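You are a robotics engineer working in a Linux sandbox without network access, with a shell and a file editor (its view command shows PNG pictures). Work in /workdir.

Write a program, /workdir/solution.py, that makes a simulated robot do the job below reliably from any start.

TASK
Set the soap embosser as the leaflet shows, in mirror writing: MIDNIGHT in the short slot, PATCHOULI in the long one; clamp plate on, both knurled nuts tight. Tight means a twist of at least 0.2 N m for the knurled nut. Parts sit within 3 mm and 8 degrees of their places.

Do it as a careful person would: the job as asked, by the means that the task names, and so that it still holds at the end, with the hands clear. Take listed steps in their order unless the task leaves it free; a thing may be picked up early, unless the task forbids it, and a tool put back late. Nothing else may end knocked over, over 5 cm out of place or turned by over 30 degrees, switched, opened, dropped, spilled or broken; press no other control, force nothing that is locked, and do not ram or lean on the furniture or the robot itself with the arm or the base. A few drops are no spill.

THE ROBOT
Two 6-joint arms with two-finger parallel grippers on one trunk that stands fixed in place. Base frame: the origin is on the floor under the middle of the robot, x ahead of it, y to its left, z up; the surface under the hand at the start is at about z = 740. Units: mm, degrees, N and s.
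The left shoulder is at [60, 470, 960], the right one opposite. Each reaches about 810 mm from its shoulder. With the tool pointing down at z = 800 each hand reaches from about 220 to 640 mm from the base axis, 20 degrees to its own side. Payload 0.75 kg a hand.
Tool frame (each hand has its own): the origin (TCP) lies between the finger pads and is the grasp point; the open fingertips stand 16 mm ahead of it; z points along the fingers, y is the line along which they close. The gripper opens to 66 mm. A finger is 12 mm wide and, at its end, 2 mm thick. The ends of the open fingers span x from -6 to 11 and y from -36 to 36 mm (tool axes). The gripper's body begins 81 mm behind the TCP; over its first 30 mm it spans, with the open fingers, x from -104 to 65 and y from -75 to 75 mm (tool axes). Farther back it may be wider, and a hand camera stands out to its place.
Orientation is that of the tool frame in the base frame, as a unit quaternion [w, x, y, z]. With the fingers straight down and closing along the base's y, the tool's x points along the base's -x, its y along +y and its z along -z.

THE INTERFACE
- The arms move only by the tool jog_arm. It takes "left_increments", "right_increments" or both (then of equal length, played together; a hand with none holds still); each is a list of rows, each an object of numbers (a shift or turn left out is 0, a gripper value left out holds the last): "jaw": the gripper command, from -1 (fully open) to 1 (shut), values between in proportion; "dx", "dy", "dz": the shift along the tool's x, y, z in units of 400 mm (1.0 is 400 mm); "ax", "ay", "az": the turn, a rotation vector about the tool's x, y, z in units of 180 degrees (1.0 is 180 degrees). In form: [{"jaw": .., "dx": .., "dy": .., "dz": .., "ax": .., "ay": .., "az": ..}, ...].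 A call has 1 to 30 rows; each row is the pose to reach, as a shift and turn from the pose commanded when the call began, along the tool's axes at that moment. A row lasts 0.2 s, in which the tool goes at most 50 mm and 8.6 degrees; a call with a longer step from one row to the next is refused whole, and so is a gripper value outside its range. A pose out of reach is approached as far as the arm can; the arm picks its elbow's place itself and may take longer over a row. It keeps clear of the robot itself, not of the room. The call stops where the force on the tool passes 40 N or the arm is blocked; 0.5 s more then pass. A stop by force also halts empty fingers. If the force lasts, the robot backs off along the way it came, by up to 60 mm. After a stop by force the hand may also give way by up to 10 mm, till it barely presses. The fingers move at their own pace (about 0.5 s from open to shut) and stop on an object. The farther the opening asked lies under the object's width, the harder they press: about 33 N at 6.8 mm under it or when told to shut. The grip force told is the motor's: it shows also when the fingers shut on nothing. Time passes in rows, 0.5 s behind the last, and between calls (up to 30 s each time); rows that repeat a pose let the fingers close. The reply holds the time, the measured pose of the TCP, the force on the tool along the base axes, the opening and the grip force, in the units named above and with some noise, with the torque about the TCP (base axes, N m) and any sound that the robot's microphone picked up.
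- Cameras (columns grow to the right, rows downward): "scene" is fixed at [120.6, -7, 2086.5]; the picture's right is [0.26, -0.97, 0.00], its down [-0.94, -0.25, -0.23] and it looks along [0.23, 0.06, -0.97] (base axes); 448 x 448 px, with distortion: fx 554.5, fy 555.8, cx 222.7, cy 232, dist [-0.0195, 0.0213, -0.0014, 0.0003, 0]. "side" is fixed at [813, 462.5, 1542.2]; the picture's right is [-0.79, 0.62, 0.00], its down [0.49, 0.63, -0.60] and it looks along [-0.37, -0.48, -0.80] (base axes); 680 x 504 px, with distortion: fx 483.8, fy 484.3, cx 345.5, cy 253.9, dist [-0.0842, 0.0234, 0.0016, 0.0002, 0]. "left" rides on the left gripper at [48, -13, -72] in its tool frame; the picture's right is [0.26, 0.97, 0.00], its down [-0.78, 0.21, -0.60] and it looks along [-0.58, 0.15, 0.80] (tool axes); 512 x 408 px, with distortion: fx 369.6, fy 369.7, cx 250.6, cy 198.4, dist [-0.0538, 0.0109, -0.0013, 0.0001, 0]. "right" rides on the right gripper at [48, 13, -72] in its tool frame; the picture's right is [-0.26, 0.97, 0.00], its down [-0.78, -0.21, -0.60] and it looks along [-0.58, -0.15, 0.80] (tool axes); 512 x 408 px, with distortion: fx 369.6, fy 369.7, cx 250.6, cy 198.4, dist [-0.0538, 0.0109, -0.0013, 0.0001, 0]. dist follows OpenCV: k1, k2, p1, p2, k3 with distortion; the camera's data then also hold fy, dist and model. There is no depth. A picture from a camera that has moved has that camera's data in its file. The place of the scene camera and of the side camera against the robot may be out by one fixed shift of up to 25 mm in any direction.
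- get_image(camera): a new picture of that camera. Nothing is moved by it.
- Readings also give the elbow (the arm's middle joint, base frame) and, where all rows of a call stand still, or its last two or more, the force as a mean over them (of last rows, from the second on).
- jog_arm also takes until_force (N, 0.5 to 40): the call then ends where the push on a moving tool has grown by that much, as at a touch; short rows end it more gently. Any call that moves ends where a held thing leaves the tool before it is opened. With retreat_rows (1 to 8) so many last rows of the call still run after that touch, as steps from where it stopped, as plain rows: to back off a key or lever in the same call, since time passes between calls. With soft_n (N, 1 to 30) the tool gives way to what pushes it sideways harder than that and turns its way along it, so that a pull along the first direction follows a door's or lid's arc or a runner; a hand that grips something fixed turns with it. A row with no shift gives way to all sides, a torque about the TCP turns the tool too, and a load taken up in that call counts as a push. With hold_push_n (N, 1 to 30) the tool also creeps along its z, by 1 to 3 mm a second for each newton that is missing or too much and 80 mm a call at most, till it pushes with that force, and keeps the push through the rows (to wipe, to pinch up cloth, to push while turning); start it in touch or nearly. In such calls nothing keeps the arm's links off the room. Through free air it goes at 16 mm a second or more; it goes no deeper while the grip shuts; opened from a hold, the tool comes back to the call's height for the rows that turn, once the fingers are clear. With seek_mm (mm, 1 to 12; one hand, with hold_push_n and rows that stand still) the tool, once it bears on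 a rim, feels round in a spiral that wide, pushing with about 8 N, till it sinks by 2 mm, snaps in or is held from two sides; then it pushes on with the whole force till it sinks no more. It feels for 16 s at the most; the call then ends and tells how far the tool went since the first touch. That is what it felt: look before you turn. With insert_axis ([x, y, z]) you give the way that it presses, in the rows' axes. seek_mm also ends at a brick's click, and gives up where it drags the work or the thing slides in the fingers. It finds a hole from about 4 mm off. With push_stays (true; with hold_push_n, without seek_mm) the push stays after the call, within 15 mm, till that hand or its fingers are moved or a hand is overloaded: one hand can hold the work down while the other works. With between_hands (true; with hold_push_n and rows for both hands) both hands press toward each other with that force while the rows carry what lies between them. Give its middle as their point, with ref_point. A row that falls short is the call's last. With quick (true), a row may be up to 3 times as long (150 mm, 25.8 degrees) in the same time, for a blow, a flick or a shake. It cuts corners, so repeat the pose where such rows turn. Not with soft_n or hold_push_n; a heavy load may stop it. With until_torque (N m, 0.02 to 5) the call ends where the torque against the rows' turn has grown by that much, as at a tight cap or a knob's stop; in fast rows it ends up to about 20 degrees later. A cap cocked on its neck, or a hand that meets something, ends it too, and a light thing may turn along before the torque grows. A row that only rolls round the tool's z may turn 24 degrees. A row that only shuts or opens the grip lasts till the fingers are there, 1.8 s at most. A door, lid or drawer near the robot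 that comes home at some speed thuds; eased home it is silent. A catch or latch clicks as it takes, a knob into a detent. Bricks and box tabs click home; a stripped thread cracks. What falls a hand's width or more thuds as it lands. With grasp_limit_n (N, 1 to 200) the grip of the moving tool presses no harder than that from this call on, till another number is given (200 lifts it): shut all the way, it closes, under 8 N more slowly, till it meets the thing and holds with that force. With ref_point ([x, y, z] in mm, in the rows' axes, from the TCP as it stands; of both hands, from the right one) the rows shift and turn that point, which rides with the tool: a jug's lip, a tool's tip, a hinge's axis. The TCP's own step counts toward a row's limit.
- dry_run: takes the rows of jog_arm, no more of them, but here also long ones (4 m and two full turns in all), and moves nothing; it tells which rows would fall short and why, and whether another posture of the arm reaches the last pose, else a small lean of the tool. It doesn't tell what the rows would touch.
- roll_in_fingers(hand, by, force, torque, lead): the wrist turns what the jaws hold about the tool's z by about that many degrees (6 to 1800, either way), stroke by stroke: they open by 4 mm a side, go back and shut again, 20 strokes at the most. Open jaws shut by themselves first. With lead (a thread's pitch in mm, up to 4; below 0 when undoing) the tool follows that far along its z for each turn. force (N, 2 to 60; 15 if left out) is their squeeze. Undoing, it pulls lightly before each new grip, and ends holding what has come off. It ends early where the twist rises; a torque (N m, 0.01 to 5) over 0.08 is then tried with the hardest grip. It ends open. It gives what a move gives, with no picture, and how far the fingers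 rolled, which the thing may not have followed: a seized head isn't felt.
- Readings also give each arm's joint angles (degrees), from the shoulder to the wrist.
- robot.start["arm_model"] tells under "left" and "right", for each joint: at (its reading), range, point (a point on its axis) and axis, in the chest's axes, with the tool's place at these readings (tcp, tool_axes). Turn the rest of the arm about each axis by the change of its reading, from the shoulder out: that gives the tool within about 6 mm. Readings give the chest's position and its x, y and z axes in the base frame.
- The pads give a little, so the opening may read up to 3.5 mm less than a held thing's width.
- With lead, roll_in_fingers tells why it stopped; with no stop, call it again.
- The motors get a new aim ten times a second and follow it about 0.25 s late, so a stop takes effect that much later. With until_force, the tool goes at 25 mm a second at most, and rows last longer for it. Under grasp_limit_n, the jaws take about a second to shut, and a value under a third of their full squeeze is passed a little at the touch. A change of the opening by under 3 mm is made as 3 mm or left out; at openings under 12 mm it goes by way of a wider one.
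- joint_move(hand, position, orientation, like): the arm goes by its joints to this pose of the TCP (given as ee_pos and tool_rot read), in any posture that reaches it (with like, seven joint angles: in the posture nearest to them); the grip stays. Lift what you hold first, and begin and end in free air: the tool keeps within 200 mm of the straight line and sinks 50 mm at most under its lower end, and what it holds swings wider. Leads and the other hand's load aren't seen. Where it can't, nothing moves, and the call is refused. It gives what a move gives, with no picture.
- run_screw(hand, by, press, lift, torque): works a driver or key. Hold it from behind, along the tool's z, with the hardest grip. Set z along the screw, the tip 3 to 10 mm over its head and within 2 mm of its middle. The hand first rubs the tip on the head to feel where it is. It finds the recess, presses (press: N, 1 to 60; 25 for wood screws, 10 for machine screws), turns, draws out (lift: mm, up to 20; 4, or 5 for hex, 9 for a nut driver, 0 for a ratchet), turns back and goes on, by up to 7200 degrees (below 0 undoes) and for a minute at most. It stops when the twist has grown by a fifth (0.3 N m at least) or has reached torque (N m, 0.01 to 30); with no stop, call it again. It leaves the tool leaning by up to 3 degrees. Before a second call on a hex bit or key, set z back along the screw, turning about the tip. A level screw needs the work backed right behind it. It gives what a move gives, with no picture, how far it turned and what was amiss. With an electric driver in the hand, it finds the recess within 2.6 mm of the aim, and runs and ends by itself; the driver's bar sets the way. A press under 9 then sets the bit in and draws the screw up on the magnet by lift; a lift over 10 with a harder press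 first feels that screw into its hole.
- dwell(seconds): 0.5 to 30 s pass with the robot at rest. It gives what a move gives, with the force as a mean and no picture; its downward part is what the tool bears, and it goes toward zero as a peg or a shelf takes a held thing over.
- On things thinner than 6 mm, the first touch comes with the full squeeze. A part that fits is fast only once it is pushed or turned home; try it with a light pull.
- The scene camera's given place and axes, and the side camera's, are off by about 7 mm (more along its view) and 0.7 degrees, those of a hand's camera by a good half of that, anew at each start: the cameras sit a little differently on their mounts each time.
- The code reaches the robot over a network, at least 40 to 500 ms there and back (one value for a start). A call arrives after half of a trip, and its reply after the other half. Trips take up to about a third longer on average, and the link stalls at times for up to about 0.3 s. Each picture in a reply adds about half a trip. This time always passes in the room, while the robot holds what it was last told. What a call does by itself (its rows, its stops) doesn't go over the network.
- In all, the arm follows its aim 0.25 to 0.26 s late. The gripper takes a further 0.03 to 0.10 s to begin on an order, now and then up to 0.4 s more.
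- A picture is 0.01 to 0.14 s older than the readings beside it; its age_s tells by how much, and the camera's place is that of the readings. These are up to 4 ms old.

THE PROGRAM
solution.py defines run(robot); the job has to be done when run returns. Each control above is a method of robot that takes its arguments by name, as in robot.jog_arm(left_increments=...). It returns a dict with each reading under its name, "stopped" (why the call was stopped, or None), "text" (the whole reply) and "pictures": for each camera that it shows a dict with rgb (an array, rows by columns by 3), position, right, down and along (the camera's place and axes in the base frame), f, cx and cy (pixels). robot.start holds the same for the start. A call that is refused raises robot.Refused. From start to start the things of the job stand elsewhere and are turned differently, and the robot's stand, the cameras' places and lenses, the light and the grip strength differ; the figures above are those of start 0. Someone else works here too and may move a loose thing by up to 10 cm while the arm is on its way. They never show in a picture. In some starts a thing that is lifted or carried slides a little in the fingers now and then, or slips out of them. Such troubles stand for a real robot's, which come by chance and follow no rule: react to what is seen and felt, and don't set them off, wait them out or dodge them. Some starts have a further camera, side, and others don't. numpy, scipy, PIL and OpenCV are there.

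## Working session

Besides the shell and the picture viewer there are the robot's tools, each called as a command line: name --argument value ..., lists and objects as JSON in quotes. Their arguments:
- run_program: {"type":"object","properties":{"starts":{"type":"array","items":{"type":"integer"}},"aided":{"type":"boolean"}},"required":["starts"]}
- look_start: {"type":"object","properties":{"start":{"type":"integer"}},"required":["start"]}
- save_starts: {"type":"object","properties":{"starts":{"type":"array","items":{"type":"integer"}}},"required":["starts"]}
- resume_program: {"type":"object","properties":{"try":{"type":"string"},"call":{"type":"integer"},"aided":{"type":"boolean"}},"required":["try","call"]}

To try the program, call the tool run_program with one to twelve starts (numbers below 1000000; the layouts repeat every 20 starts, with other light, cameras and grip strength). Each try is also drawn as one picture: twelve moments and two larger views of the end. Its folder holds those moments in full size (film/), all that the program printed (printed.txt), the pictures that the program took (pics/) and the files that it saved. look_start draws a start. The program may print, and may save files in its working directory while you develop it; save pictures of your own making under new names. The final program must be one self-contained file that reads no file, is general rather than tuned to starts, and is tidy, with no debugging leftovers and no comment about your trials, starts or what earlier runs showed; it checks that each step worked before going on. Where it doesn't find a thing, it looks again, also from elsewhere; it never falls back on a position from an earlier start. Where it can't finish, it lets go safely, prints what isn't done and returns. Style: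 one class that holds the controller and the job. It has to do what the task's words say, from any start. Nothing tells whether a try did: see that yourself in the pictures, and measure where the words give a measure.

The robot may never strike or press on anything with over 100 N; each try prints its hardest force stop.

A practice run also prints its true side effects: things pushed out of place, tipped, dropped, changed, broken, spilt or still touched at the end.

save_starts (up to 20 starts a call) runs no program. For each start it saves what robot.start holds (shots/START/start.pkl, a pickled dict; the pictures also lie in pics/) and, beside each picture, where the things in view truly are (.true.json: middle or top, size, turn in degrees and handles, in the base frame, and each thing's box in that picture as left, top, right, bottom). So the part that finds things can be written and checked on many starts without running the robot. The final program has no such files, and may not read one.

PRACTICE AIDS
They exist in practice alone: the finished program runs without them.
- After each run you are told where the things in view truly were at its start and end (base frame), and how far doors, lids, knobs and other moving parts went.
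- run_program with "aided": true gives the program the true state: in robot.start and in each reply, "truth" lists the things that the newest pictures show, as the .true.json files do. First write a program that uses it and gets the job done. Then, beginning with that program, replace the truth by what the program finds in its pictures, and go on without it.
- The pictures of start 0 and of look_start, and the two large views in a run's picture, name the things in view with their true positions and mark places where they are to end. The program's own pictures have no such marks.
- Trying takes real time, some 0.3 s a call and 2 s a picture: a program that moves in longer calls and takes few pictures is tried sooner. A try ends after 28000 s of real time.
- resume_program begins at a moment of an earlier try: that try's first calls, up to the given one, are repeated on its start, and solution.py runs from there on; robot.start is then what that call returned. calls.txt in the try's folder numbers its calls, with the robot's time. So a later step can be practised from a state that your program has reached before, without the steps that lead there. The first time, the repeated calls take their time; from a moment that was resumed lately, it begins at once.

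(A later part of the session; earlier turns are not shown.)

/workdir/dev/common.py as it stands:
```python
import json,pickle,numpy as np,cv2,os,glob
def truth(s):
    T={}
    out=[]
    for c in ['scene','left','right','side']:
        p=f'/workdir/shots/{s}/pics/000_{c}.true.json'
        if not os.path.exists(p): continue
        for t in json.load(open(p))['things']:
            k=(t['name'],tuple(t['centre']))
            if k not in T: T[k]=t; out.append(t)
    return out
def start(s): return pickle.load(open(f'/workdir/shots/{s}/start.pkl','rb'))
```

View /workdir/v/s0_side.png

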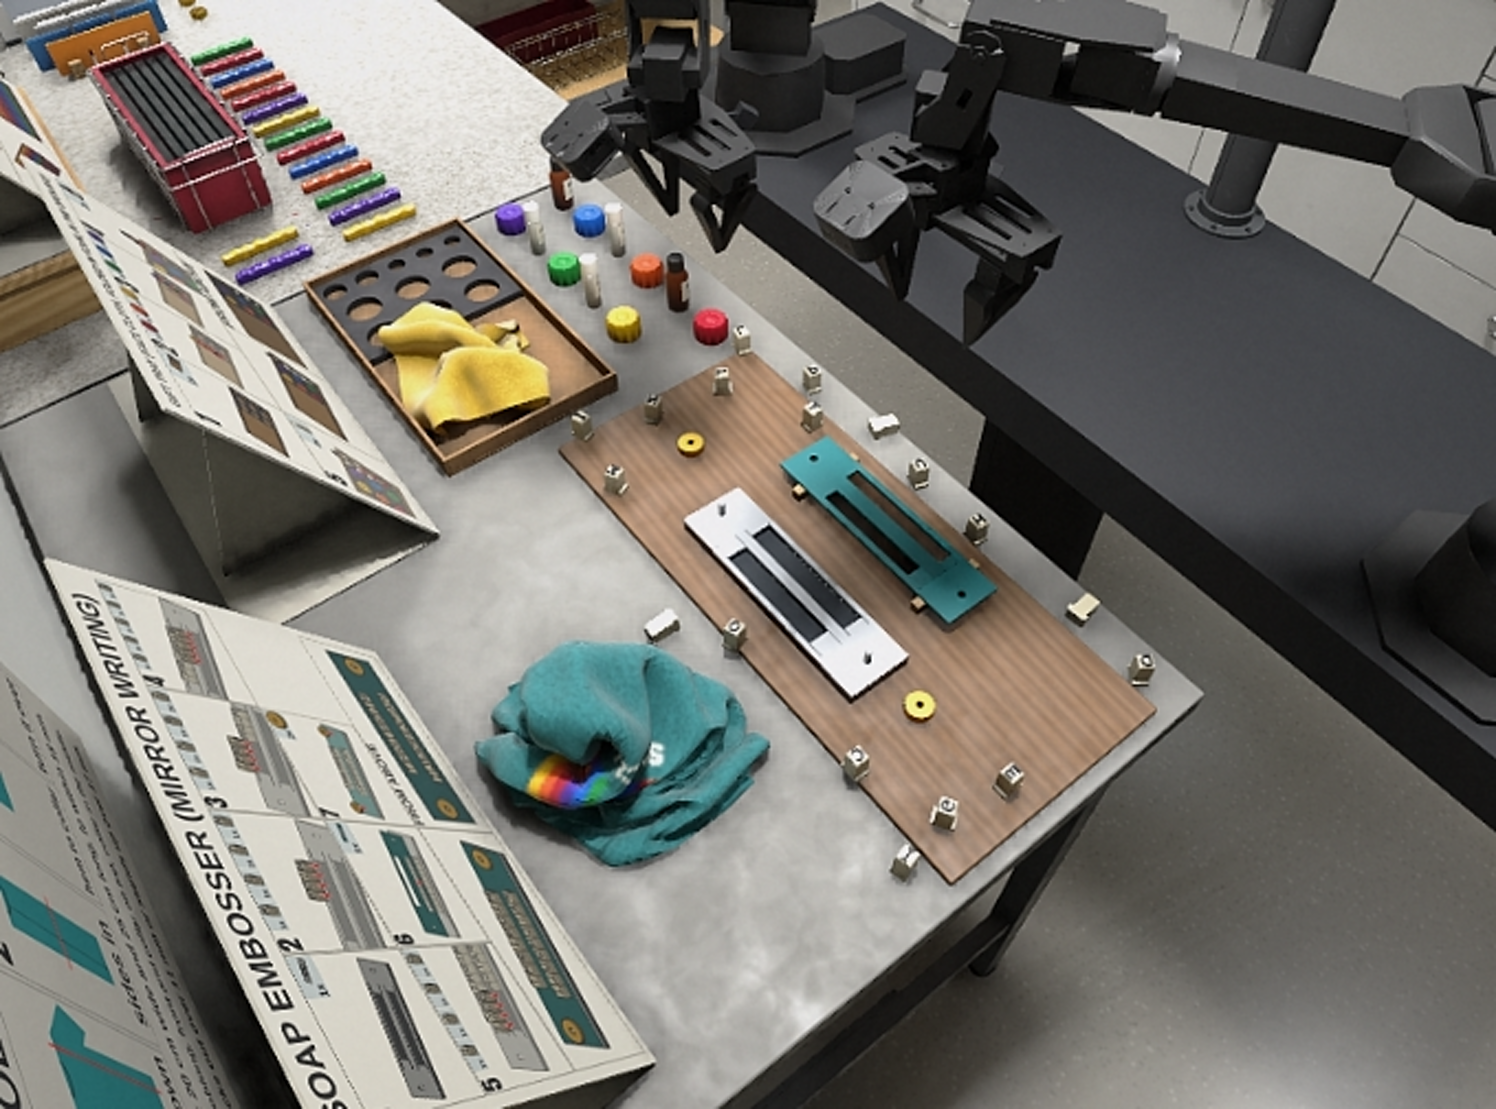

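View /workdir/v/s0_left.png

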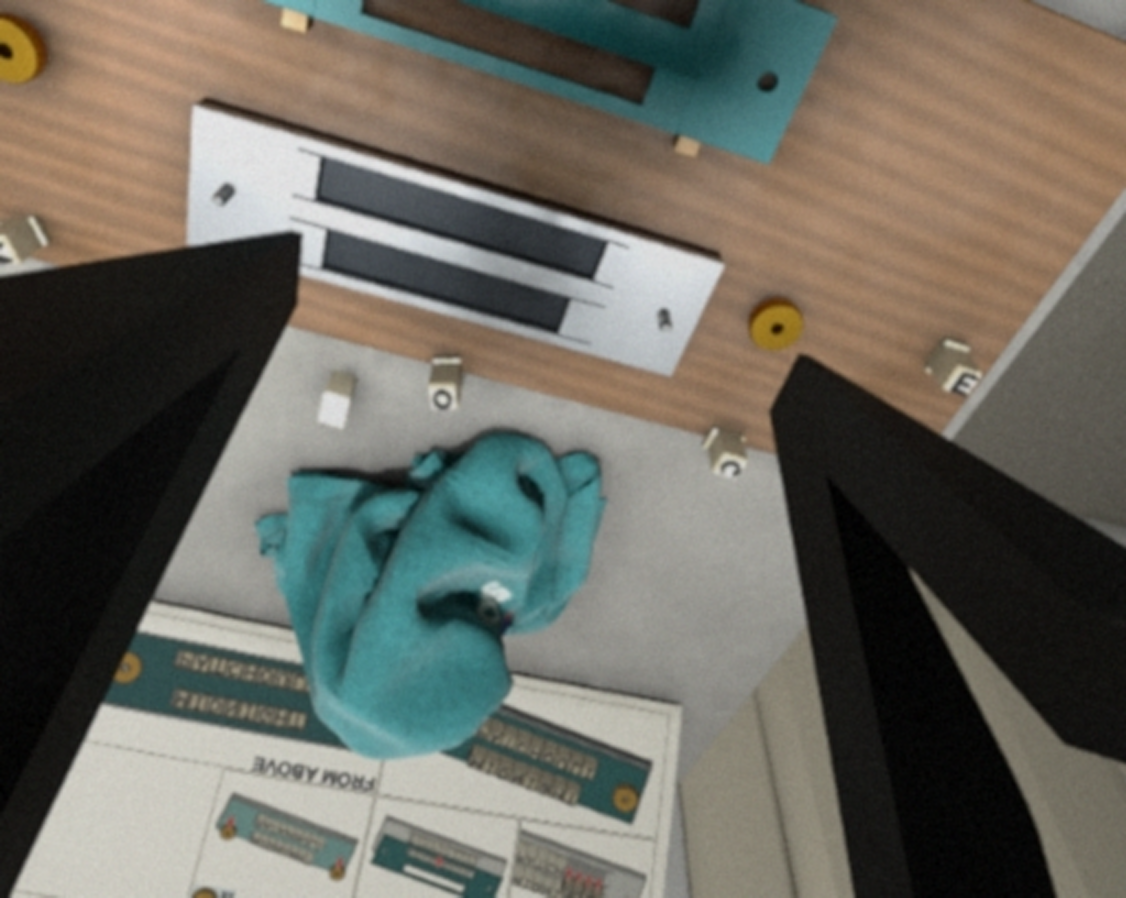

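```bash
cd /workdir; python3 -c "
import cv2,numpy as np
def mont(ss,name):
    ims=[]
    for s in ss:
        im=cv2.imread(f'shots/{s}/pics/000_side.png')
        im=cv2.resize(im,(680,504))
        cv2.putText(im,str(s),(5,25),0,0.9,(0,255,255),2)
        ims.append(im)
    cv2.imwrite(name,np.vstack([np.hstack(ims[i:i+3]) for i in range(0,len(ims),3)]))
mont([1,2,3,4,5,6,7,8,9],'v/m1.png')
mont([10,11,12,13,14,15,16,18,19],'v/m2.png')
"
```

```text
(no output)
```

View /workdir/v/m1.png

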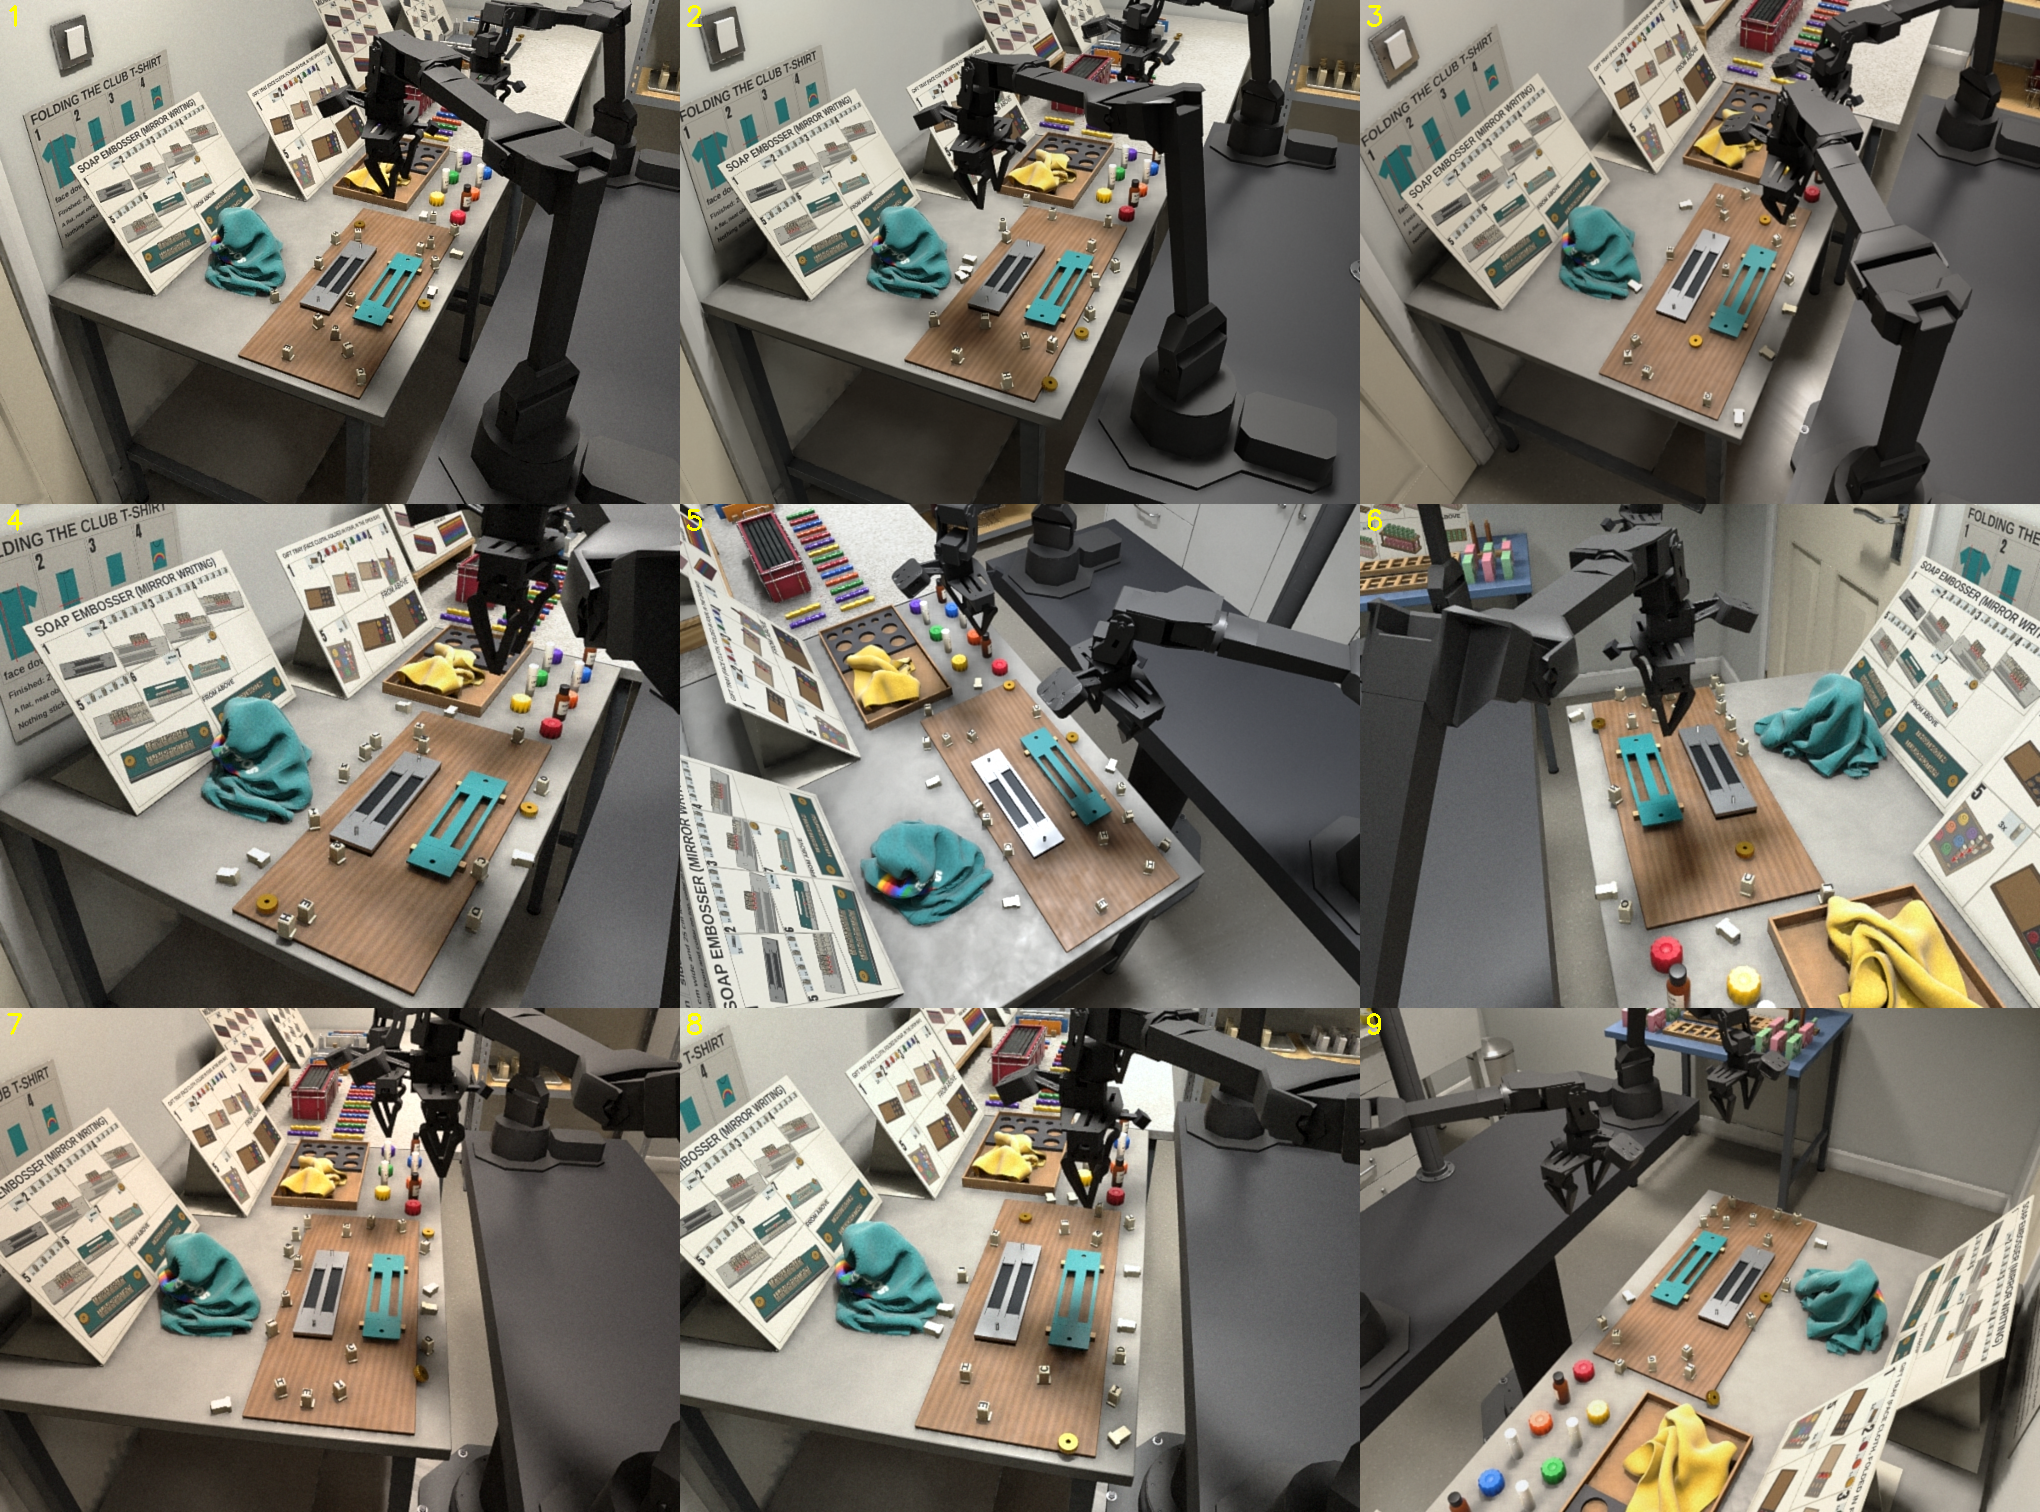

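View /workdir/v/m2.png

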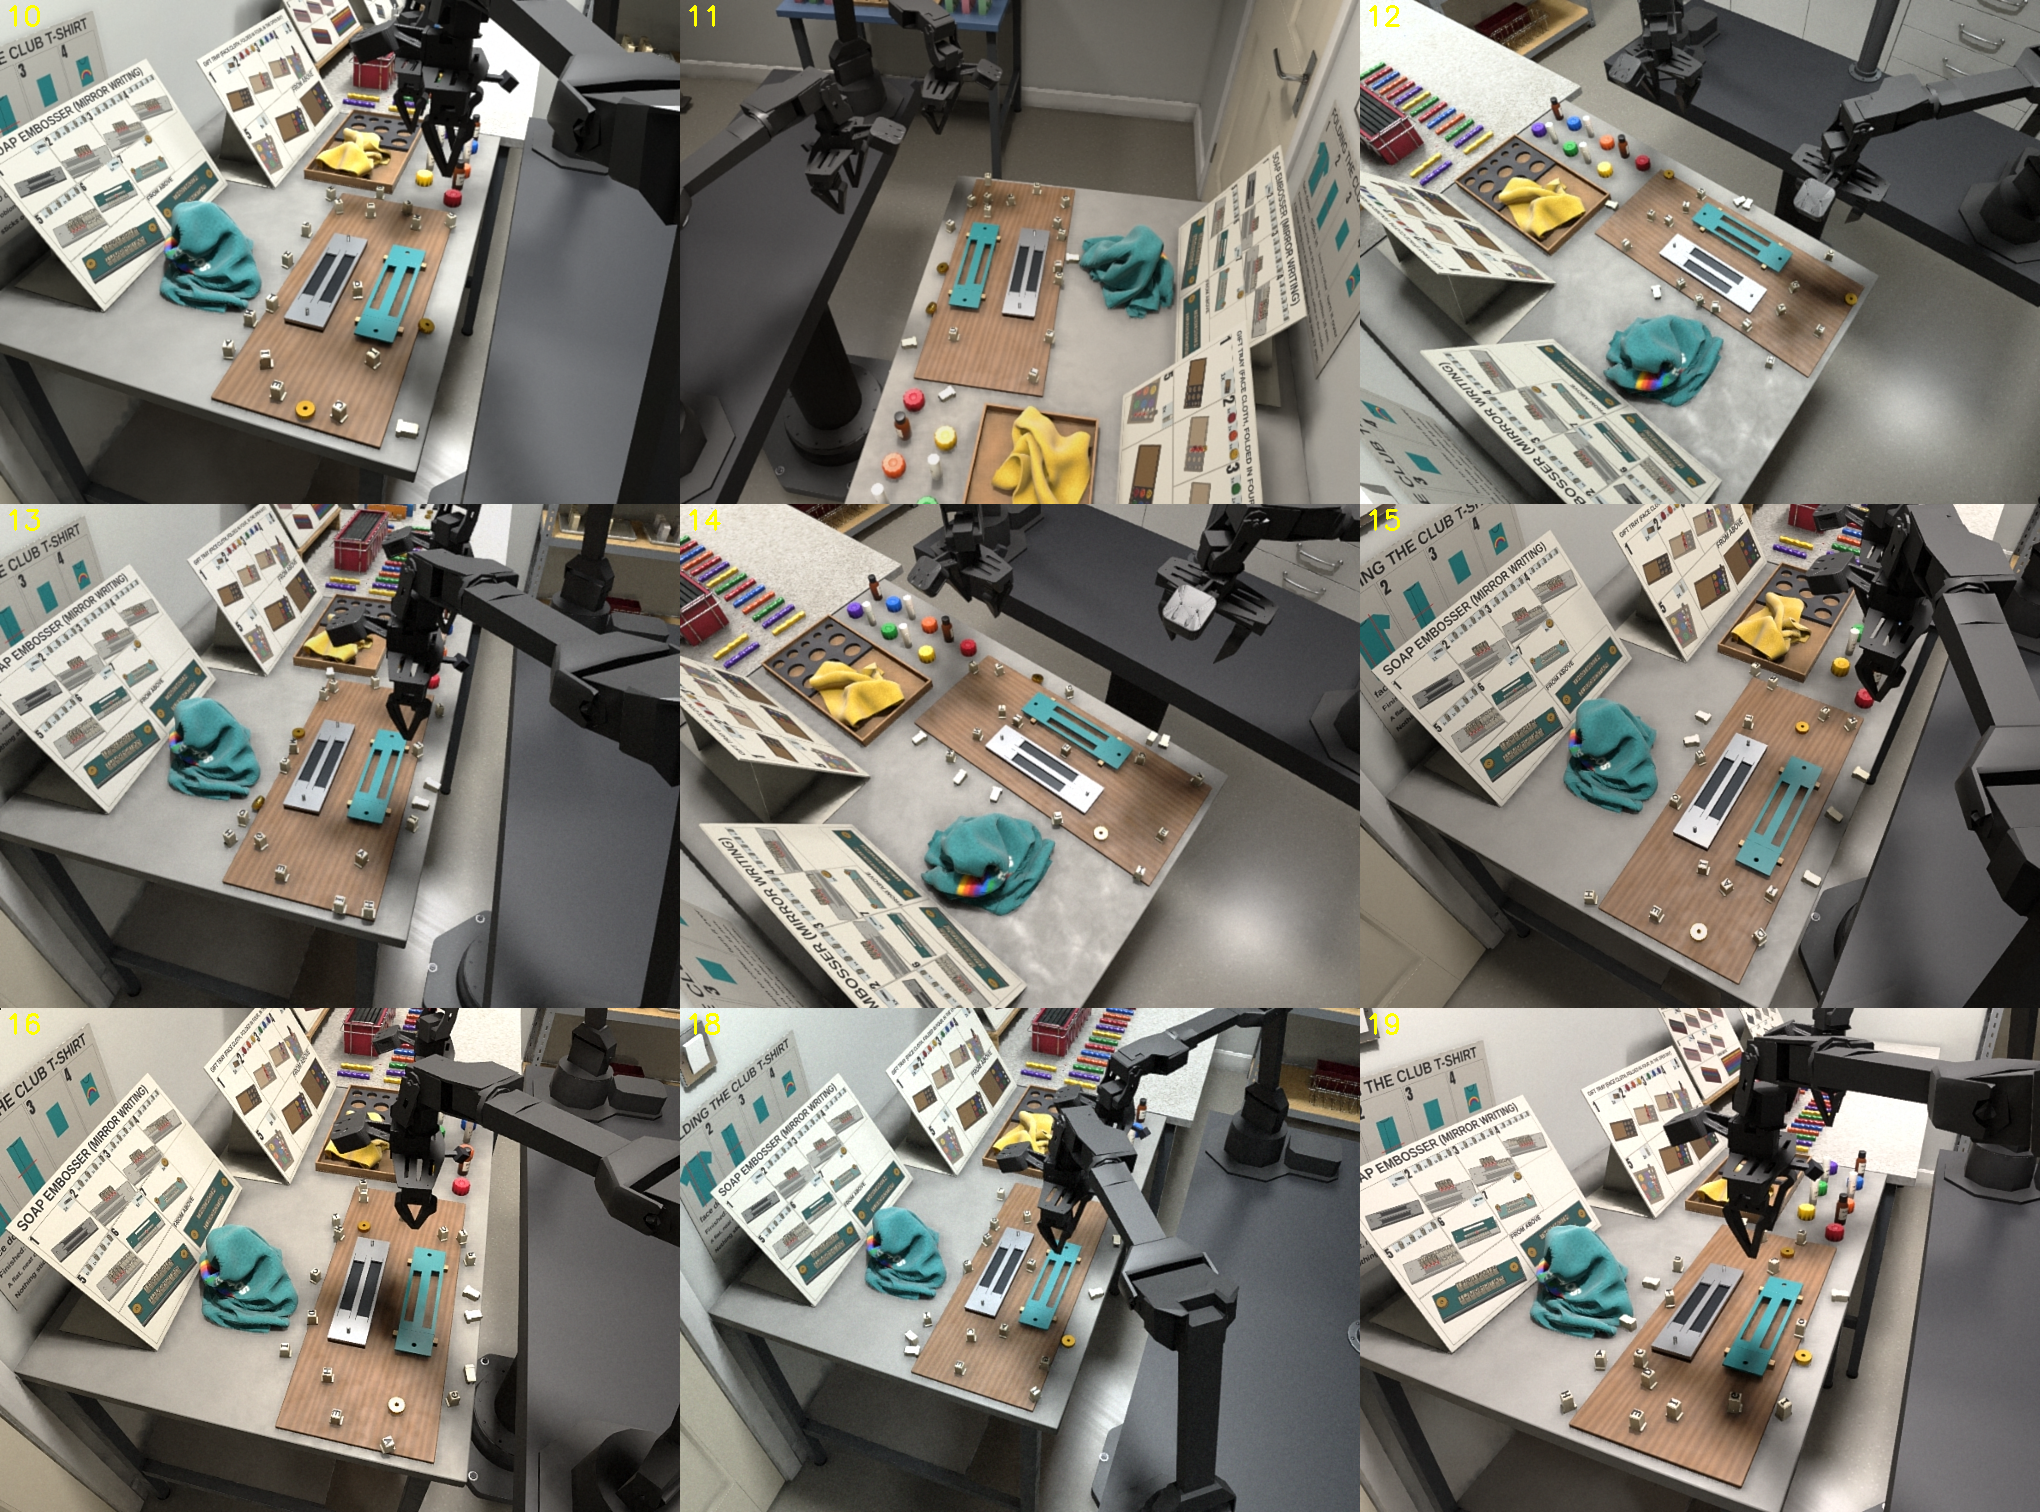

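```bash
cd /workdir; cat > dev/geo.py <<'E'
import numpy as np, cv2
from scipy.spatial.transform import Rotation as Rot
def q2R(q): return Rot.from_quat([q[1],q[2],q[3],q[0]]).as_matrix()
def R2q(R):
    x,y,z,w=Rot.from_matrix(R).as_quat(); return [float(w),float(x),float(y),float(z)]
def rv(v): return Rot.from_rotvec(v).as_matrix()
def lg(R): return Rot.from_matrix(R).as_rotvec()
def Rz(d): return rv([0,0,np.radians(d)])
def Ry(d): return rv([0,np.radians(d),0])
def Rx(d): return rv([np.radians(d),0,0])
DOWN=np.diag([-1.,1,-1])
def ortho(M):
    u,s,v=np.linalg.svd(M); return u@v
class Cam:
    def __init__(s,p):
        s.p=np.array(p['position'],float); s.R=ortho(np.array([p['right'],p['down'],p['along']],float).T)
        s.K=np.array([[p['f'],0,p['cx']],[0,p.get('fy',p['f']),p['cy']],[0,0,1.]]); s.d=np.array(p.get('dist',[0]*5),float)
    def proj(s,X):
        X=np.asarray(X,float); c=(X-s.p)@s.R
        x=c[...,0]/c[...,2];y=c[...,1]/c[...,2]; r2=x*x+y*y; k1,k2,p1,p2,k3=s.d
        f=1+r2*(k1+r2*(k2+r2*k3))
        return np.stack([(x*f+2*p1*x*y+p2*(r2+2*x*x))*s.K[0,0]+s.K[0,2],(y*f+p1*(r2+2*y*y)+2*p2*x*y)*s.K[1,1]+s.K[1,2]],-1)
    def ray(s,uv):
        uv=np.asarray(uv,float); n=cv2.undistortPoints(uv.reshape(-1,1,2),s.K,s.d).reshape(uv.shape)
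        return np.concatenate([n,np.ones(n.shape[:-1]+(1,))],-1)@s.R.T
    def onz(s,uv,z):
        r=s.ray(uv); return s.p+r*((z-s.p[2])/r[...,2:3])
E
cd dev; python3 -c "
from common import *; from geo import *
np.set_printoptions(precision=1,suppress=True)
st=start(0); c=Cam(st['pictures']['side']); 
for n,uv,z in [('leafBL',(655,1066),740),('leafBR',(385,655),740),('frame',(737,489),760),('frame',(685,520),760),('frame',(852,696),760),('frame',(907,658),760),('board',(559,450),748),('board',(950,881),748),('board',(1155,710),748),('board',(750,352),748),('table',(1203,692),740),('nut',(920,705),758),('nut',(690,443),758),('pl',(826,436),764),('pl',(780,465),764),('pl',(948,623),764),('pl',(996,589),764)]:
    print(n,c.onz((np.array(uv)+.5)/2.2-.5,z))
for s in range(20):
    st=start(s); p=st['pictures']; print(s,p['scene']['position'],p['scene']['f'],p['side']['position'],p['left']['f'],p['right']['f'],p['left']['cx'],p['left']['dist'][0])
"
```

```text
leafBL [773.  290.1 740. ]
leafBR [ 770.1 -138.7  740. ]
frame [414.2 -86.  760. ]
frame [476.6 -85.5 760. ]
frame [476.7 156.4 760. ]
frame [414.8 157.4 760. ]
board [ 519.3 -248.3  748. ]
board [518.8 321.6 748. ]
board [276.4 322.9 748. ]
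board [ 276.2 -244.7  748. ]
table [223.3 336.5 740. ]
nut [436.6 197.5 758. ]
nut [ 413.5 -165.5  758. ]
pl [302.9 -84.3 764. ]
pl [364. -82. 764.]
pl [363.8 154.6 764. ]
pl [303.9 154.9 764. ]
0 [ 120.6   -7.  2086.5] 554.5 [ 813.   462.5 1542.2] 369.6 369.6 250.6 -0.0538
1 [ 636.6    5.3 1781.1] 393.9 [  50.5 1042.3 1559.5] 369.6 369.6 250.6 -0.0538
2 [ 325.1   95.  1742.1] 375.6 [  36.1 1080.5 1520.3] 369.6 369.6 250.6 -0.0538
3 [ 287.5  102.  1752. ] 443.6 [ 145.2  861.8 1791.4] 369.6 369.6 250.6 -0.0538
4 [ 182.4  -97.6 2089.7] 581.1 [ 141.1  625.1 1331.2] 369.6 369.6 250.6 -0.0538
5 [ 148.5   11.2 1726.9] 375.1 [ 683.3  421.  1580.6] 369.6 369.6 250.6 -0.0538
6 [ 275.9   -3.6 1761.1] 423.4 [ 233.6 -633.3 1343.8] 369.6 369.6 250.6 -0.0538
7 [ 227.9   -9.9 1743.7] 398.5 [ 322.2  735.7 1358.3] 369.6 369.6 250.6 -0.0538
8 [  94.8   29.8 1728.6] 414.1 [ 303.2  748.1 1395.5] 369.6 369.6 250.6 -0.0538
9 [ 467.2 -184.5 1734.8] 374.3 [ 917.8 -805.1 1658.7] 369.6 369.6 250.6 -0.0538
10 [ 317.4  175.  1747.2] 473.7 [ 206.1  678.7 1376.9] 369.6 369.6 250.6 -0.0538
11 [ 317.1 -114.  1742.2] 392.8 [ 681.1 -796.  1767.2] 369.6 369.6 250.6 -0.0538
12 [ 315.8  -16.  1784.6] 383.4 [ 890.4  281.9 1605.7] 369.6 369.6 250.6 -0.0538
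13 [  74.8 -259.4 2045.9] 530.6 [ 270.5  653.5 1434.4] 369.6 369.6 250.6 -0.0538
14 [ 316.2  -83.1 1740.3] 397.6 [ 847.2  267.6 1577.3] 369.6 369.6 250.6 -0.0538
15 [ 235.7  179.3 2077.6] 595.1 [ 238.4  631.4 1556.3] 369.6 369.6 250.6 -0.0538
16 [ 312.2 -163.1 1665.5] 397.5 [ 352.9  712.4 1500.4] 369.6 369.6 250.6 -0.0538
17 [ 675.5  188.  1736.8] 437.8 [ 409.2  726.9 1491.3] 369.6 369.6 250.6 -0.0538
18 [ 523.4  109.6 1759.9] 380.3 [ 166.8  802.5 1761.4] 369.6 369.6 250.6 -0.0538
19 [ 225.2  182.4 2070.6] 599.5 [ 217.6  705.6 1338.1] 369.6 369.6 250.6 -0.0538
```

```bash
cd /workdir; cat > dev/rb.py <<'E'
import numpy as np, pickle, time
from geo import *
np.set_printoptions(precision=1,suppress=True,linewidth=200)
class RB:
    def __init__(s,robot):
        s.r=robot; s.last=robot.start; s.log=[]; s.pics=[]
        s.cmd={h:s.pose(h) for h in('left','right')}
    def pose(s,h): return np.array(s.last[h+'_ee_pos'],float),q2R(s.last[h+'_tool_rot'])
    def rec(s,tag,r):
        s.last={**s.last,**r}; s.log.append((tag,{k:v for k,v in r.items() if k!='pictures'},{h:(c[0].copy(),c[1].copy()) for h,c in s.cmd.items()}))
    def rows(s,h,p,R,step=40,ang=8,jaw=None,n=None,hold=0):
        p0,R0=s.cmd[h]; d=R0.T@(np.array(p,float)-p0); w=lg(R0.T@R)
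        n=n or max(1,int(np.ceil(max(np.linalg.norm(d)/step,np.degrees(np.linalg.norm(w))/ang))))
        out=[]
        for i in list(range(1,n+1))+[n]*hold:
            a=d*i/n/400; b=w*i/n/np.pi
            row=dict(dx=a[0],dy=a[1],dz=a[2],ax=b[0],ay=b[1],az=b[2])
            if jaw is not None: row['jaw']=jaw
            out.append({k:float(v) for k,v in row.items()})
        return out
    def go(s,h,p,R,step=40,ang=8,jaw=None,n=None,hold=0,tag='go',**kw):
        rows=s.rows(h,p,R,step,ang,jaw,n,hold)
        r=s.r.jog_arm(**{h+'_increments':rows},**kw)
        s.cmd[h]=(np.array(p,float),R); s.rec(tag,r); return r
    def show(s,h,tag=''):
        p,R=s.pose(h); c=s.cmd[h]
        print(tag,h,'t',s.last['t'],'pos',p,'err',p-c[0],'rerr',np.degrees(lg(R@c[1].T)),'F',s.last[h+'_contact_force'],'op',s.last[h+'_opening'],s.last[h+'_grasp_force'],s.last['stopped'])
    def snap(s,c,tag=''):
        r=s.r.get_image(camera=c); p=r['pictures'][c]; s.pics.append((tag,c,p,{k:v for k,v in {**s.last,**r}.items() if k!='pictures'})); return p
    def save(s): pickle.dump(dict(log=s.log,pics=s.pics),open('data.pkl','wb'))
E
cat > solution.py <<'E'
import sys,os,time
sys.path.insert(0,'/workdir/dev')
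print(os.getcwd(), os.listdir('.'))
from rb import *
def run(robot):
    b=RB(robot)
    print([a for a in dir(robot) if not a.startswith('__')])
    t=time.time()
    r=b.go('right',[350,-330,1000],DOWN); print(r['text'], list(r['pictures']), list(r), time.time()-t); t=time.time()
    for y in (230,130,30):
      for z,x,pit in ((1020,700,-25),(930,680,-25)):
        r=b.go('left',[x,y,z] if z>1000 or y>200 else [x,y,z+30],Ry(pit)@Rz(-15)@DOWN); b.show('left'); print(time.time()-t,list(r['pictures'])); t=time.time()
        b.snap('left','leaf'); print(time.time()-t); t=time.time()
    print(robot.get_image(camera='left')['text'])
    print(robot.dry_run(left_increments=[dict(dx=-1.0)])['text'])
    b.go('left',[500,150,950],DOWN)
    for p in ([440,56,830],[440,140,810],[440,-20,810],[342,56,830],[342,140,810],[436,215,790],[520,221,800],[257,229,790]):
        b.go('left',p,DOWN); b.show('left'); b.snap('left','top')
    b.go('left',[400,150,900],DOWN,jaw=1,hold=5); b.show('left'); b.snap('left','shut'); b.snap('side')
    b.save()
E
```

```text
(no output)
```

run_program --starts '[0]' --aided true

```text
start 0: the program ran to its end; ended at 41 s after 35 calls; force stops 0; side effects: st h1 on the floor; picture: runs/002_start0/film.png
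truly, at the start (base frame, mm): clamp plate middle [342.0, 56.0, 762.0], turned -90.0 degrees; letter m block middle [507.0, -141.0, 762.0], turned 26.0 degrees; letter i block middle [541.0, 303.0, 754.0], turned -77.0 degrees; letter d block middle [270.0, 303.0, 754.0], turned 142.0 degrees; letter n block middle [425.0, -196.0, 762.0], turned 125.0 degrees; letter i block middle [247.0, -46.0, 747.0], turned -50.0 degrees; letter g block middle [494.0, 295.0, 762.0], turned 34.0 degrees; letter h block middle [563.0, 15.0, 748.0], turned -94.0 degrees; letter t block middle [306.0, -90.0, 762.0], turned 90.0 degrees; letter p block middle [266.0, -139.0, 754.0], turned -13.0 degrees; letter a block middle [257.0, 229.0, 747.0], turned 11.0 degrees; letter t block middle [347.0, -186.0, 762.0], turned -123.0 degrees; letter c block middle [520.0, 221.0, 762.0], turned 178.0 degrees; letter h block middle [273.0, 109.0, 754.0], turned 174.0 degrees; letter o block middle [523.0, 68.0, 762.0], turned -72.0 degrees; letter u block middle [268.0, 25.0, 754.0], turned -18.0 degrees
truly, at the end (base frame, mm): clamp plate middle [391.0, 59.0, 762.0], turned -95.0 degrees; letter m block middle [537.0, -152.0, 762.0], turned 21.0 degrees; letter i block middle [605.0, 292.0, 754.0], turned -95.0 degrees; letter d block middle [270.0, 303.0, 754.0], turned 142.0 degrees; letter n block middle [449.0, -199.0, 762.0], turned 119.0 degrees; letter i block middle [247.0, -46.0, 747.0], turned -50.0 degrees; letter g block middle [560.0, 286.0, 762.0], turned 31.0 degrees; letter h block middle [586.0, 11.0, 748.0], turned -95.0 degrees; letter t block middle [342.0, -83.0, 762.0], turned 85.0 degrees; letter p block middle [266.0, -139.0, 754.0], turned -13.0 degrees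; letter a block middle [257.0, 229.0, 747.0], turned 11.0 degrees; letter t block middle [374.0, -182.0, 762.0], turned -128.0 degrees; letter c block middle [581.0, 209.0, 762.0], turned 176.0 degrees; letter o block middle [570.0, 57.0, 762.0], turned -77.0 degrees; letter u block middle [276.0, -49.0, 754.0], turned 9.0 degrees; letter l block middle [316.0, -212.0, 762.0], turned -18.0 degrees
_ee_pos', 'right_tool_rot', 'right_contact_force', 'right_wrist_torque', 'right_opening', 'right_grasp_force', 'right_joint angles', 'right_elbow', "right joints allow a turn about the tool's z of", 'chest position', 'chest axes', 'truth', 'pictures'] 0.9440515041351318
 left t 4.1 pos [ 578.8  178.4 1014.7] err [-121.2  -51.6   -5.3] rerr [-0.8  9.7  5.4] F [3.2, -2.5, 1.2] op 66.1 0.0 None
1.2123336791992188 []
0.5485982894897461
 left t 6.3 pos [546.1 179.8 932. ] err [-133.9  -50.2    2. ] rerr [-1.2  8.7  5. ] F [5.2, -3.3, 0.8] op 66.1 0.0 None
0.9134166240692139 []
0.6512181758880615
 left t 8.4 pos [566.4 131.9 972.3] err [-133.6    1.9  -47.7] rerr [-0.3  9.5  5.5] F [0.0, 0.6, 0.1] op 66.1 0.0 None
0.9500346183776855 []
0.5720174312591553
 left t 10.4 pos [541.5 128.5 916.4] err [-138.5   -1.5  -43.6] rerr [-0.9  8.9  4.8] F [6.1, -5.0, 0.3] op 66.1 0.0 None
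0.8264710903167725 []
0.5498802661895752
 left t 12.6 pos [552.7  94.5 935.3] err [-147.3   64.5  -84.7] rerr [-0.3  9.4  5.6] F [0.6, -0.8, -0.2] op 66.1 0.1 None
0.9042253494262695 []
0.6397013664245605
 left t 14.6 pos [526.8  89.3 882.9] err [-153.2   59.3  -77.1] rerr [-0.9  8.8  4.9] F [6.3, -4.3, -0.4] op 66.1 0.0 None
0.8735990524291992 []
0.533747673034668
taken
left hand would fall short: row 1 (row 1: the arm is stretched; short by 363.0 mm and 0.0 degrees; no clear posture reaches the last pose from here)
 left t 20.5 pos [265.5  94.4 795.1] err [-174.5   38.4  -34.9] rerr [-0.7  8.4  4.7] F [-2.5, 3.5, 1.6] op 66.1 0.0 None
 left t 22.6 pos [253.7 172.6 769.6] err [-186.3   32.6  -40.4] rerr [-0.6  8.5  5. ] F [1.6, -4.0, -1.3] op 66.1 0.0 None
 left t 25.1 pos [271.1  14.8 777.3] err [-168.9   34.8  -32.7] rerr [-0.8  8.3  5.1] F [-3.7, 5.4, 0.9] op 66.1 0.0 None
 left t 27.4 pos [203.8  62.6 797.7] err [-138.2    6.6  -32.3] rerr [-0.8  7.8  5.4] F [5.4, -6.7, -0.5] op 65.8 0.0 None
 left t 29.1 pos [203.3  63.2 798. ] err [-138.7  -76.8  -12. ] rerr [-0.9  7.7  5.4] F [5.8, -6.1, 0.2] op 65.8 0.1 None
 left t 31.4 pos [279.2 141.9 767.6] err [-156.8  -73.1  -22.4] rerr [-1.3  7.9  5.2] F [1.2, -1.6, 0.7] op 66.1 0.1 None
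 left t 33.6 pos [348.5 154.6 765.6] err [-171.5  -66.4  -34.4] rerr [-1.   9.2  4.7] F [-7.5, 4.1, 5.6] op 66.1 0.1 None
 left t 36.1 pos [206.9 154.3 777.9] err [-50.1 -74.7 -12.1] rerr [-0.9  7.9  4.6] F [5.8, -5.9, -4.8] op 65.8 0.1 None
 left t 39.6 pos [361.8  88.4 869.4] err [-38.2 -61.6 -30.6] rerr [-0.9  8.7  4.9] F [-4.9, 4.3, -0.5] op 0.0 25.6 None
```

```bash
cd /workdir; ls runs/002_start0 runs/002_start0/pics | head -60 | tr '\n' ' '; head -c 3000 runs/002_start0/printed.txt; echo; head -c 700 runs/002_start0/calls.txt; python3 -c "
import pickle
d=pickle.load(open('runs/002_start0/data.pkl','rb'))
print(d['log'][1][1]['text'][:300]); print(d['log'][1][1]['truth'][:1], len(d['pics'][-1][3]['truth']), [t['name'] for t in d['pics'][-1][3]['truth']])
"
```

```text
runs/002_start0: calls.txt data.pkl film film.png pics printed.txt solution.py  runs/002_start0/pics: 000_left.json 000_left.png 000_right.json 000_right.png 000_scene.json 000_scene.png 000_side.json 000_side.png 003_left.json 003_left.png 006_left.json 006_left.png 008_left.json 008_left.png 010_left.json 010_left.png 013_left.json 013_left.png 015_left.json 015_left.png 016_left.json 016_left.png 021_left.json 021_left.png 023_left.json 023_left.png 026_left.json 026_left.png 028_left.json 028_left.png 030_left.json 030_left.png 033_left.json 033_left.png 035_left.json 035_left.png 037_left.json 037_left.png 040_left.json 040_left.png 041_side.json 041_side.png /workdir/runs/002_start0 ['.link', 'solution.py', 'printed.txt', 'pics']
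['Refused', '_answer', '_n', 'start']
t: 1.8
left_ee_pos: [344.0, 81.0, 1025.0]
left_tool_rot: [-0.008, 0.002, 1.0, 0.01]
left_contact_force: [-0.1, -0.6, 0.4]
left_wrist_torque: [0.04, 0.02, 0.02]
left_opening: 66.1
left_grasp_force: 0.0
left_joint angles: [53.8, 26.6, 0.0, 59.0, 0.1, 95.9, 53.6]
left_elbow: [171.2, 318.9, 1202.2]
right_ee_pos: [348.9, -327.2, 997.8]
right_tool_rot: [-0.003, 0.002, 1.0, 0.0]
right_contact_force: [3.7, 1.9, 1.3]
right_wrist_torque: [-0.03, 0.02, -0.06]
right_opening: 66.1
right_grasp_force: 0.1
right_joint angles: [26.2, -5.5, 0.0, 108.3, 0.2, 77.4, 26.3]
right_elbow: [87.1, -457.0, 1263.9]
right joints allow a turn about the tool's z of: [150.0, -200.0]
chest position: [0.2, 0.2, 959.9]
chest axes: [[1.0, 0.0, 0.0], [0.0, 1.0, 0.0], [0.0, 0.0, 1.0]] [] ['stopped', 'text', 't', 'left_ee_pos', 'left_tool_rot', 'left_contact_force', 'left_wrist_torque', 'left_opening', 'left_grasp_force', 'left_joint angles', 'left_elbow', 'right_ee_pos', 'right_tool_rot', 'right_contact_force', 'right_wrist_torque', 'right_opening', 'right_grasp_force', 'right_joint angles', 'right_elbow', "right joints allow a turn about the tool's z of", 'chest position', 'chest axes', 'truth', 'pictures'] 0.9440515041351318
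 left t 4.1 pos [ 578.8  178.4 1014.7] err [-121.2  -51.6   -5.3] rerr [-0.8  9.7  5.4] F [3.2, -2.5, 1.2] op 66.1 0.0 None
1.2123336791992188 []
0.5485982894897461
 left t 6.3 pos [546.1 179.8 932. ] err [-133.9  -50.2    2. ] rerr [-1.2  8.7  5. ] F [5.2, -3.3, 0.8] op 66.1 0.0 None
0.9134166240692139 []
0.6512181758880615
 left t 8.4 pos [566.4 131.9 972.3] err [-133.6    1.9  -47.7] rerr [-0.3  9.5  5.5] F [0.0, 0.6, 0.1] op 66.1 0.0 None
0.9500346183776855 []
0.5720174312591553
 left t 10.4 pos [541.5 128.5 916.4] err [-138.5   -1.5  -43.6] rerr [-0.9  8.9  4.8] F [6.1, -5.0, 0.3] op 66.1 0.0 None
0.8264710903167725 []
0.5498802661895752
 left t 12.6 pos [552.7  94.5 935.3] err [-147.3   64.5  -84.7] rerr [-0.3  9.4  5.6] F [0.6, -0.8, -0.2] op 66.1 0.1 None
0.9042253494262695 []
0.6397013664245605
 left t 14.6 pos [526.8  89.3 882.9] err [-153.2   59.3  -77.1] rerr [-0.9  8.8  4.9] F [6.3, -4.3, -0.4] op 66.1 0.0 None
0.8735990524291992 []
0.533747673034668
taken
left hand would fall short: row 1 (row 1: the arm is stretched; short by 363.0 mm and 0.0 degrees; no clear posture reaches the last pose from here)
 left t 20.5 pos [265.5  94.4 795.1] err [-174.5   38.4  -34.9] rerr [-0.7  8.4  4.7] F [-2.5, 3.5, 1.6] op 66.1 0.0 None
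 left t 22.6 pos [253.7 172.6 769.6] err [-186.3   32.6  -40.4] rerr [-0.6  8.5  5. ] F [1.6, -4.0, -1.3] op 66.1 0.0 None
 left t 25.1 pos [271.1  14.8 777.3] err [-168.9   34.8  -32.7] rerr [-0.8  8.3  5.1] F [-3.7, 5.4, 0.9] op 66.1 0.0 None
 left t 27.4 pos [203.8  62.6 797.7] err [-138.2    6.6  -32.3] rerr [-0.8  7.8  5.4] F [5.4, -6.7, -0.5] op 65.8 0.0 None
 left t 29.1 pos [203.3  63.2 798. ] err [-138.7  -76.8  -
1 1.8 s jog_arm
2 4.1 s jog_arm
3 4.5 s get_image
4 6.3 s jog_arm
5 6.7 s get_image
6 8.4 s jog_arm
7 8.8 s get_image
8 10.4 s jog_arm
9 10.8 s get_image
10 12.6 s jog_arm
11 13.0 s get_image
12 14.6 s jog_arm
13 15.0 s get_image
14 15.7 s get_image
15 16.3 s dry_run
16 18.4 s jog_arm
17 20.5 s jog_arm
18 20.9 s get_image
19 22.6 s jog_arm
20 23.0 s get_image
21 25.1 s jog_arm
22 25.5 s get_image
23 27.4 s jog_arm
24 27.8 s get_image
25 29.1 s jog_arm
26 29.5 s get_image
27 31.4 s jog_arm
28 31.9 s get_image
29 33.6 s jog_arm
30 34.0 s get_image
31 36.1 s jog_arm
32 36.5 s get_image
33 39.6 s jog_arm
34 40.0 s get_image
35 40.6 s get_image
t: 4.1
left_ee_pos: [578.8, 178.4, 1014.7]
left_tool_rot: [0.131, 0.082, 0.988, 0.021]
left_contact_force: [3.2, -2.5, 1.2]
left_wrist_torque: [-0.03, 0.04, 0.04]
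left_opening: 66.1
left_grasp_force: 0.0
left_joint angles: [32.3, 51.3, 0.0, 18.0, -9.1, 98.3, 20.5]
left_elbow: [289.0, 324.9, 1101.1]

[{'name': 'clamp plate', 'centre': [342.0, 56.0, 762.0], 'size': [232.0, 60.0, 4.0], 'yaw': -90.0, 'tilt': 0, 'foot_top_z': [760.0, 764.0]}] 16 ['clamp plate', 'letter m block', 'letter i block', 'letter d block', 'letter n block', 'letter i block', 'letter g block', 'letter h block', 'letter t block', 'letter p block', 'letter a block', 'letter t block', 'letter c block', 'letter h block', 'letter o block', 'letter u block']
```

```bash
cd /workdir; python3 -c "
import pickle,cv2,numpy as np
d=pickle.load(open('runs/002_start0/data.pkl','rb'))
ims=[p[2]['rgb'][::-1,::-1,::-1] for p in d['pics'] if p[1]=='left']
print(d['log'][1][1]['text'][-500:])
sel=[0,1,2,7,11,12,13,14,6]
cv2.imwrite('v/a.png',np.vstack([np.hstack([ims[j] for j in sel[i:i+3]]) for i in range(0,9,3)]))
"
```

```text
hed; short by 15.0 mm and 1.0 degrees)
right_ee_pos: [348.2, -327.8, 997.5]
right_tool_rot: [-0.002, 0.002, 1.0, 0.001]
right_contact_force: [3.5, 2.7, 0.9]
right_wrist_torque: [-0.06, 0.05, -0.07]
right_opening: 66.1
right_grasp_force: 0.1
right_joint angles: [26.1, -5.7, 0.0, 108.6, 0.2, 77.2, 26.3]
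right_elbow: [87.1, -457.0, 1263.9]
left joints allow a turn about the tool's z of: [190.0, -150.0]
chest position: [0.2, 0.2, 959.9]
chest axes: [[1.0, 0.0, 0.0], [0.0, 1.0, 0.0], [0.0, 0.0, 1.0]]
```

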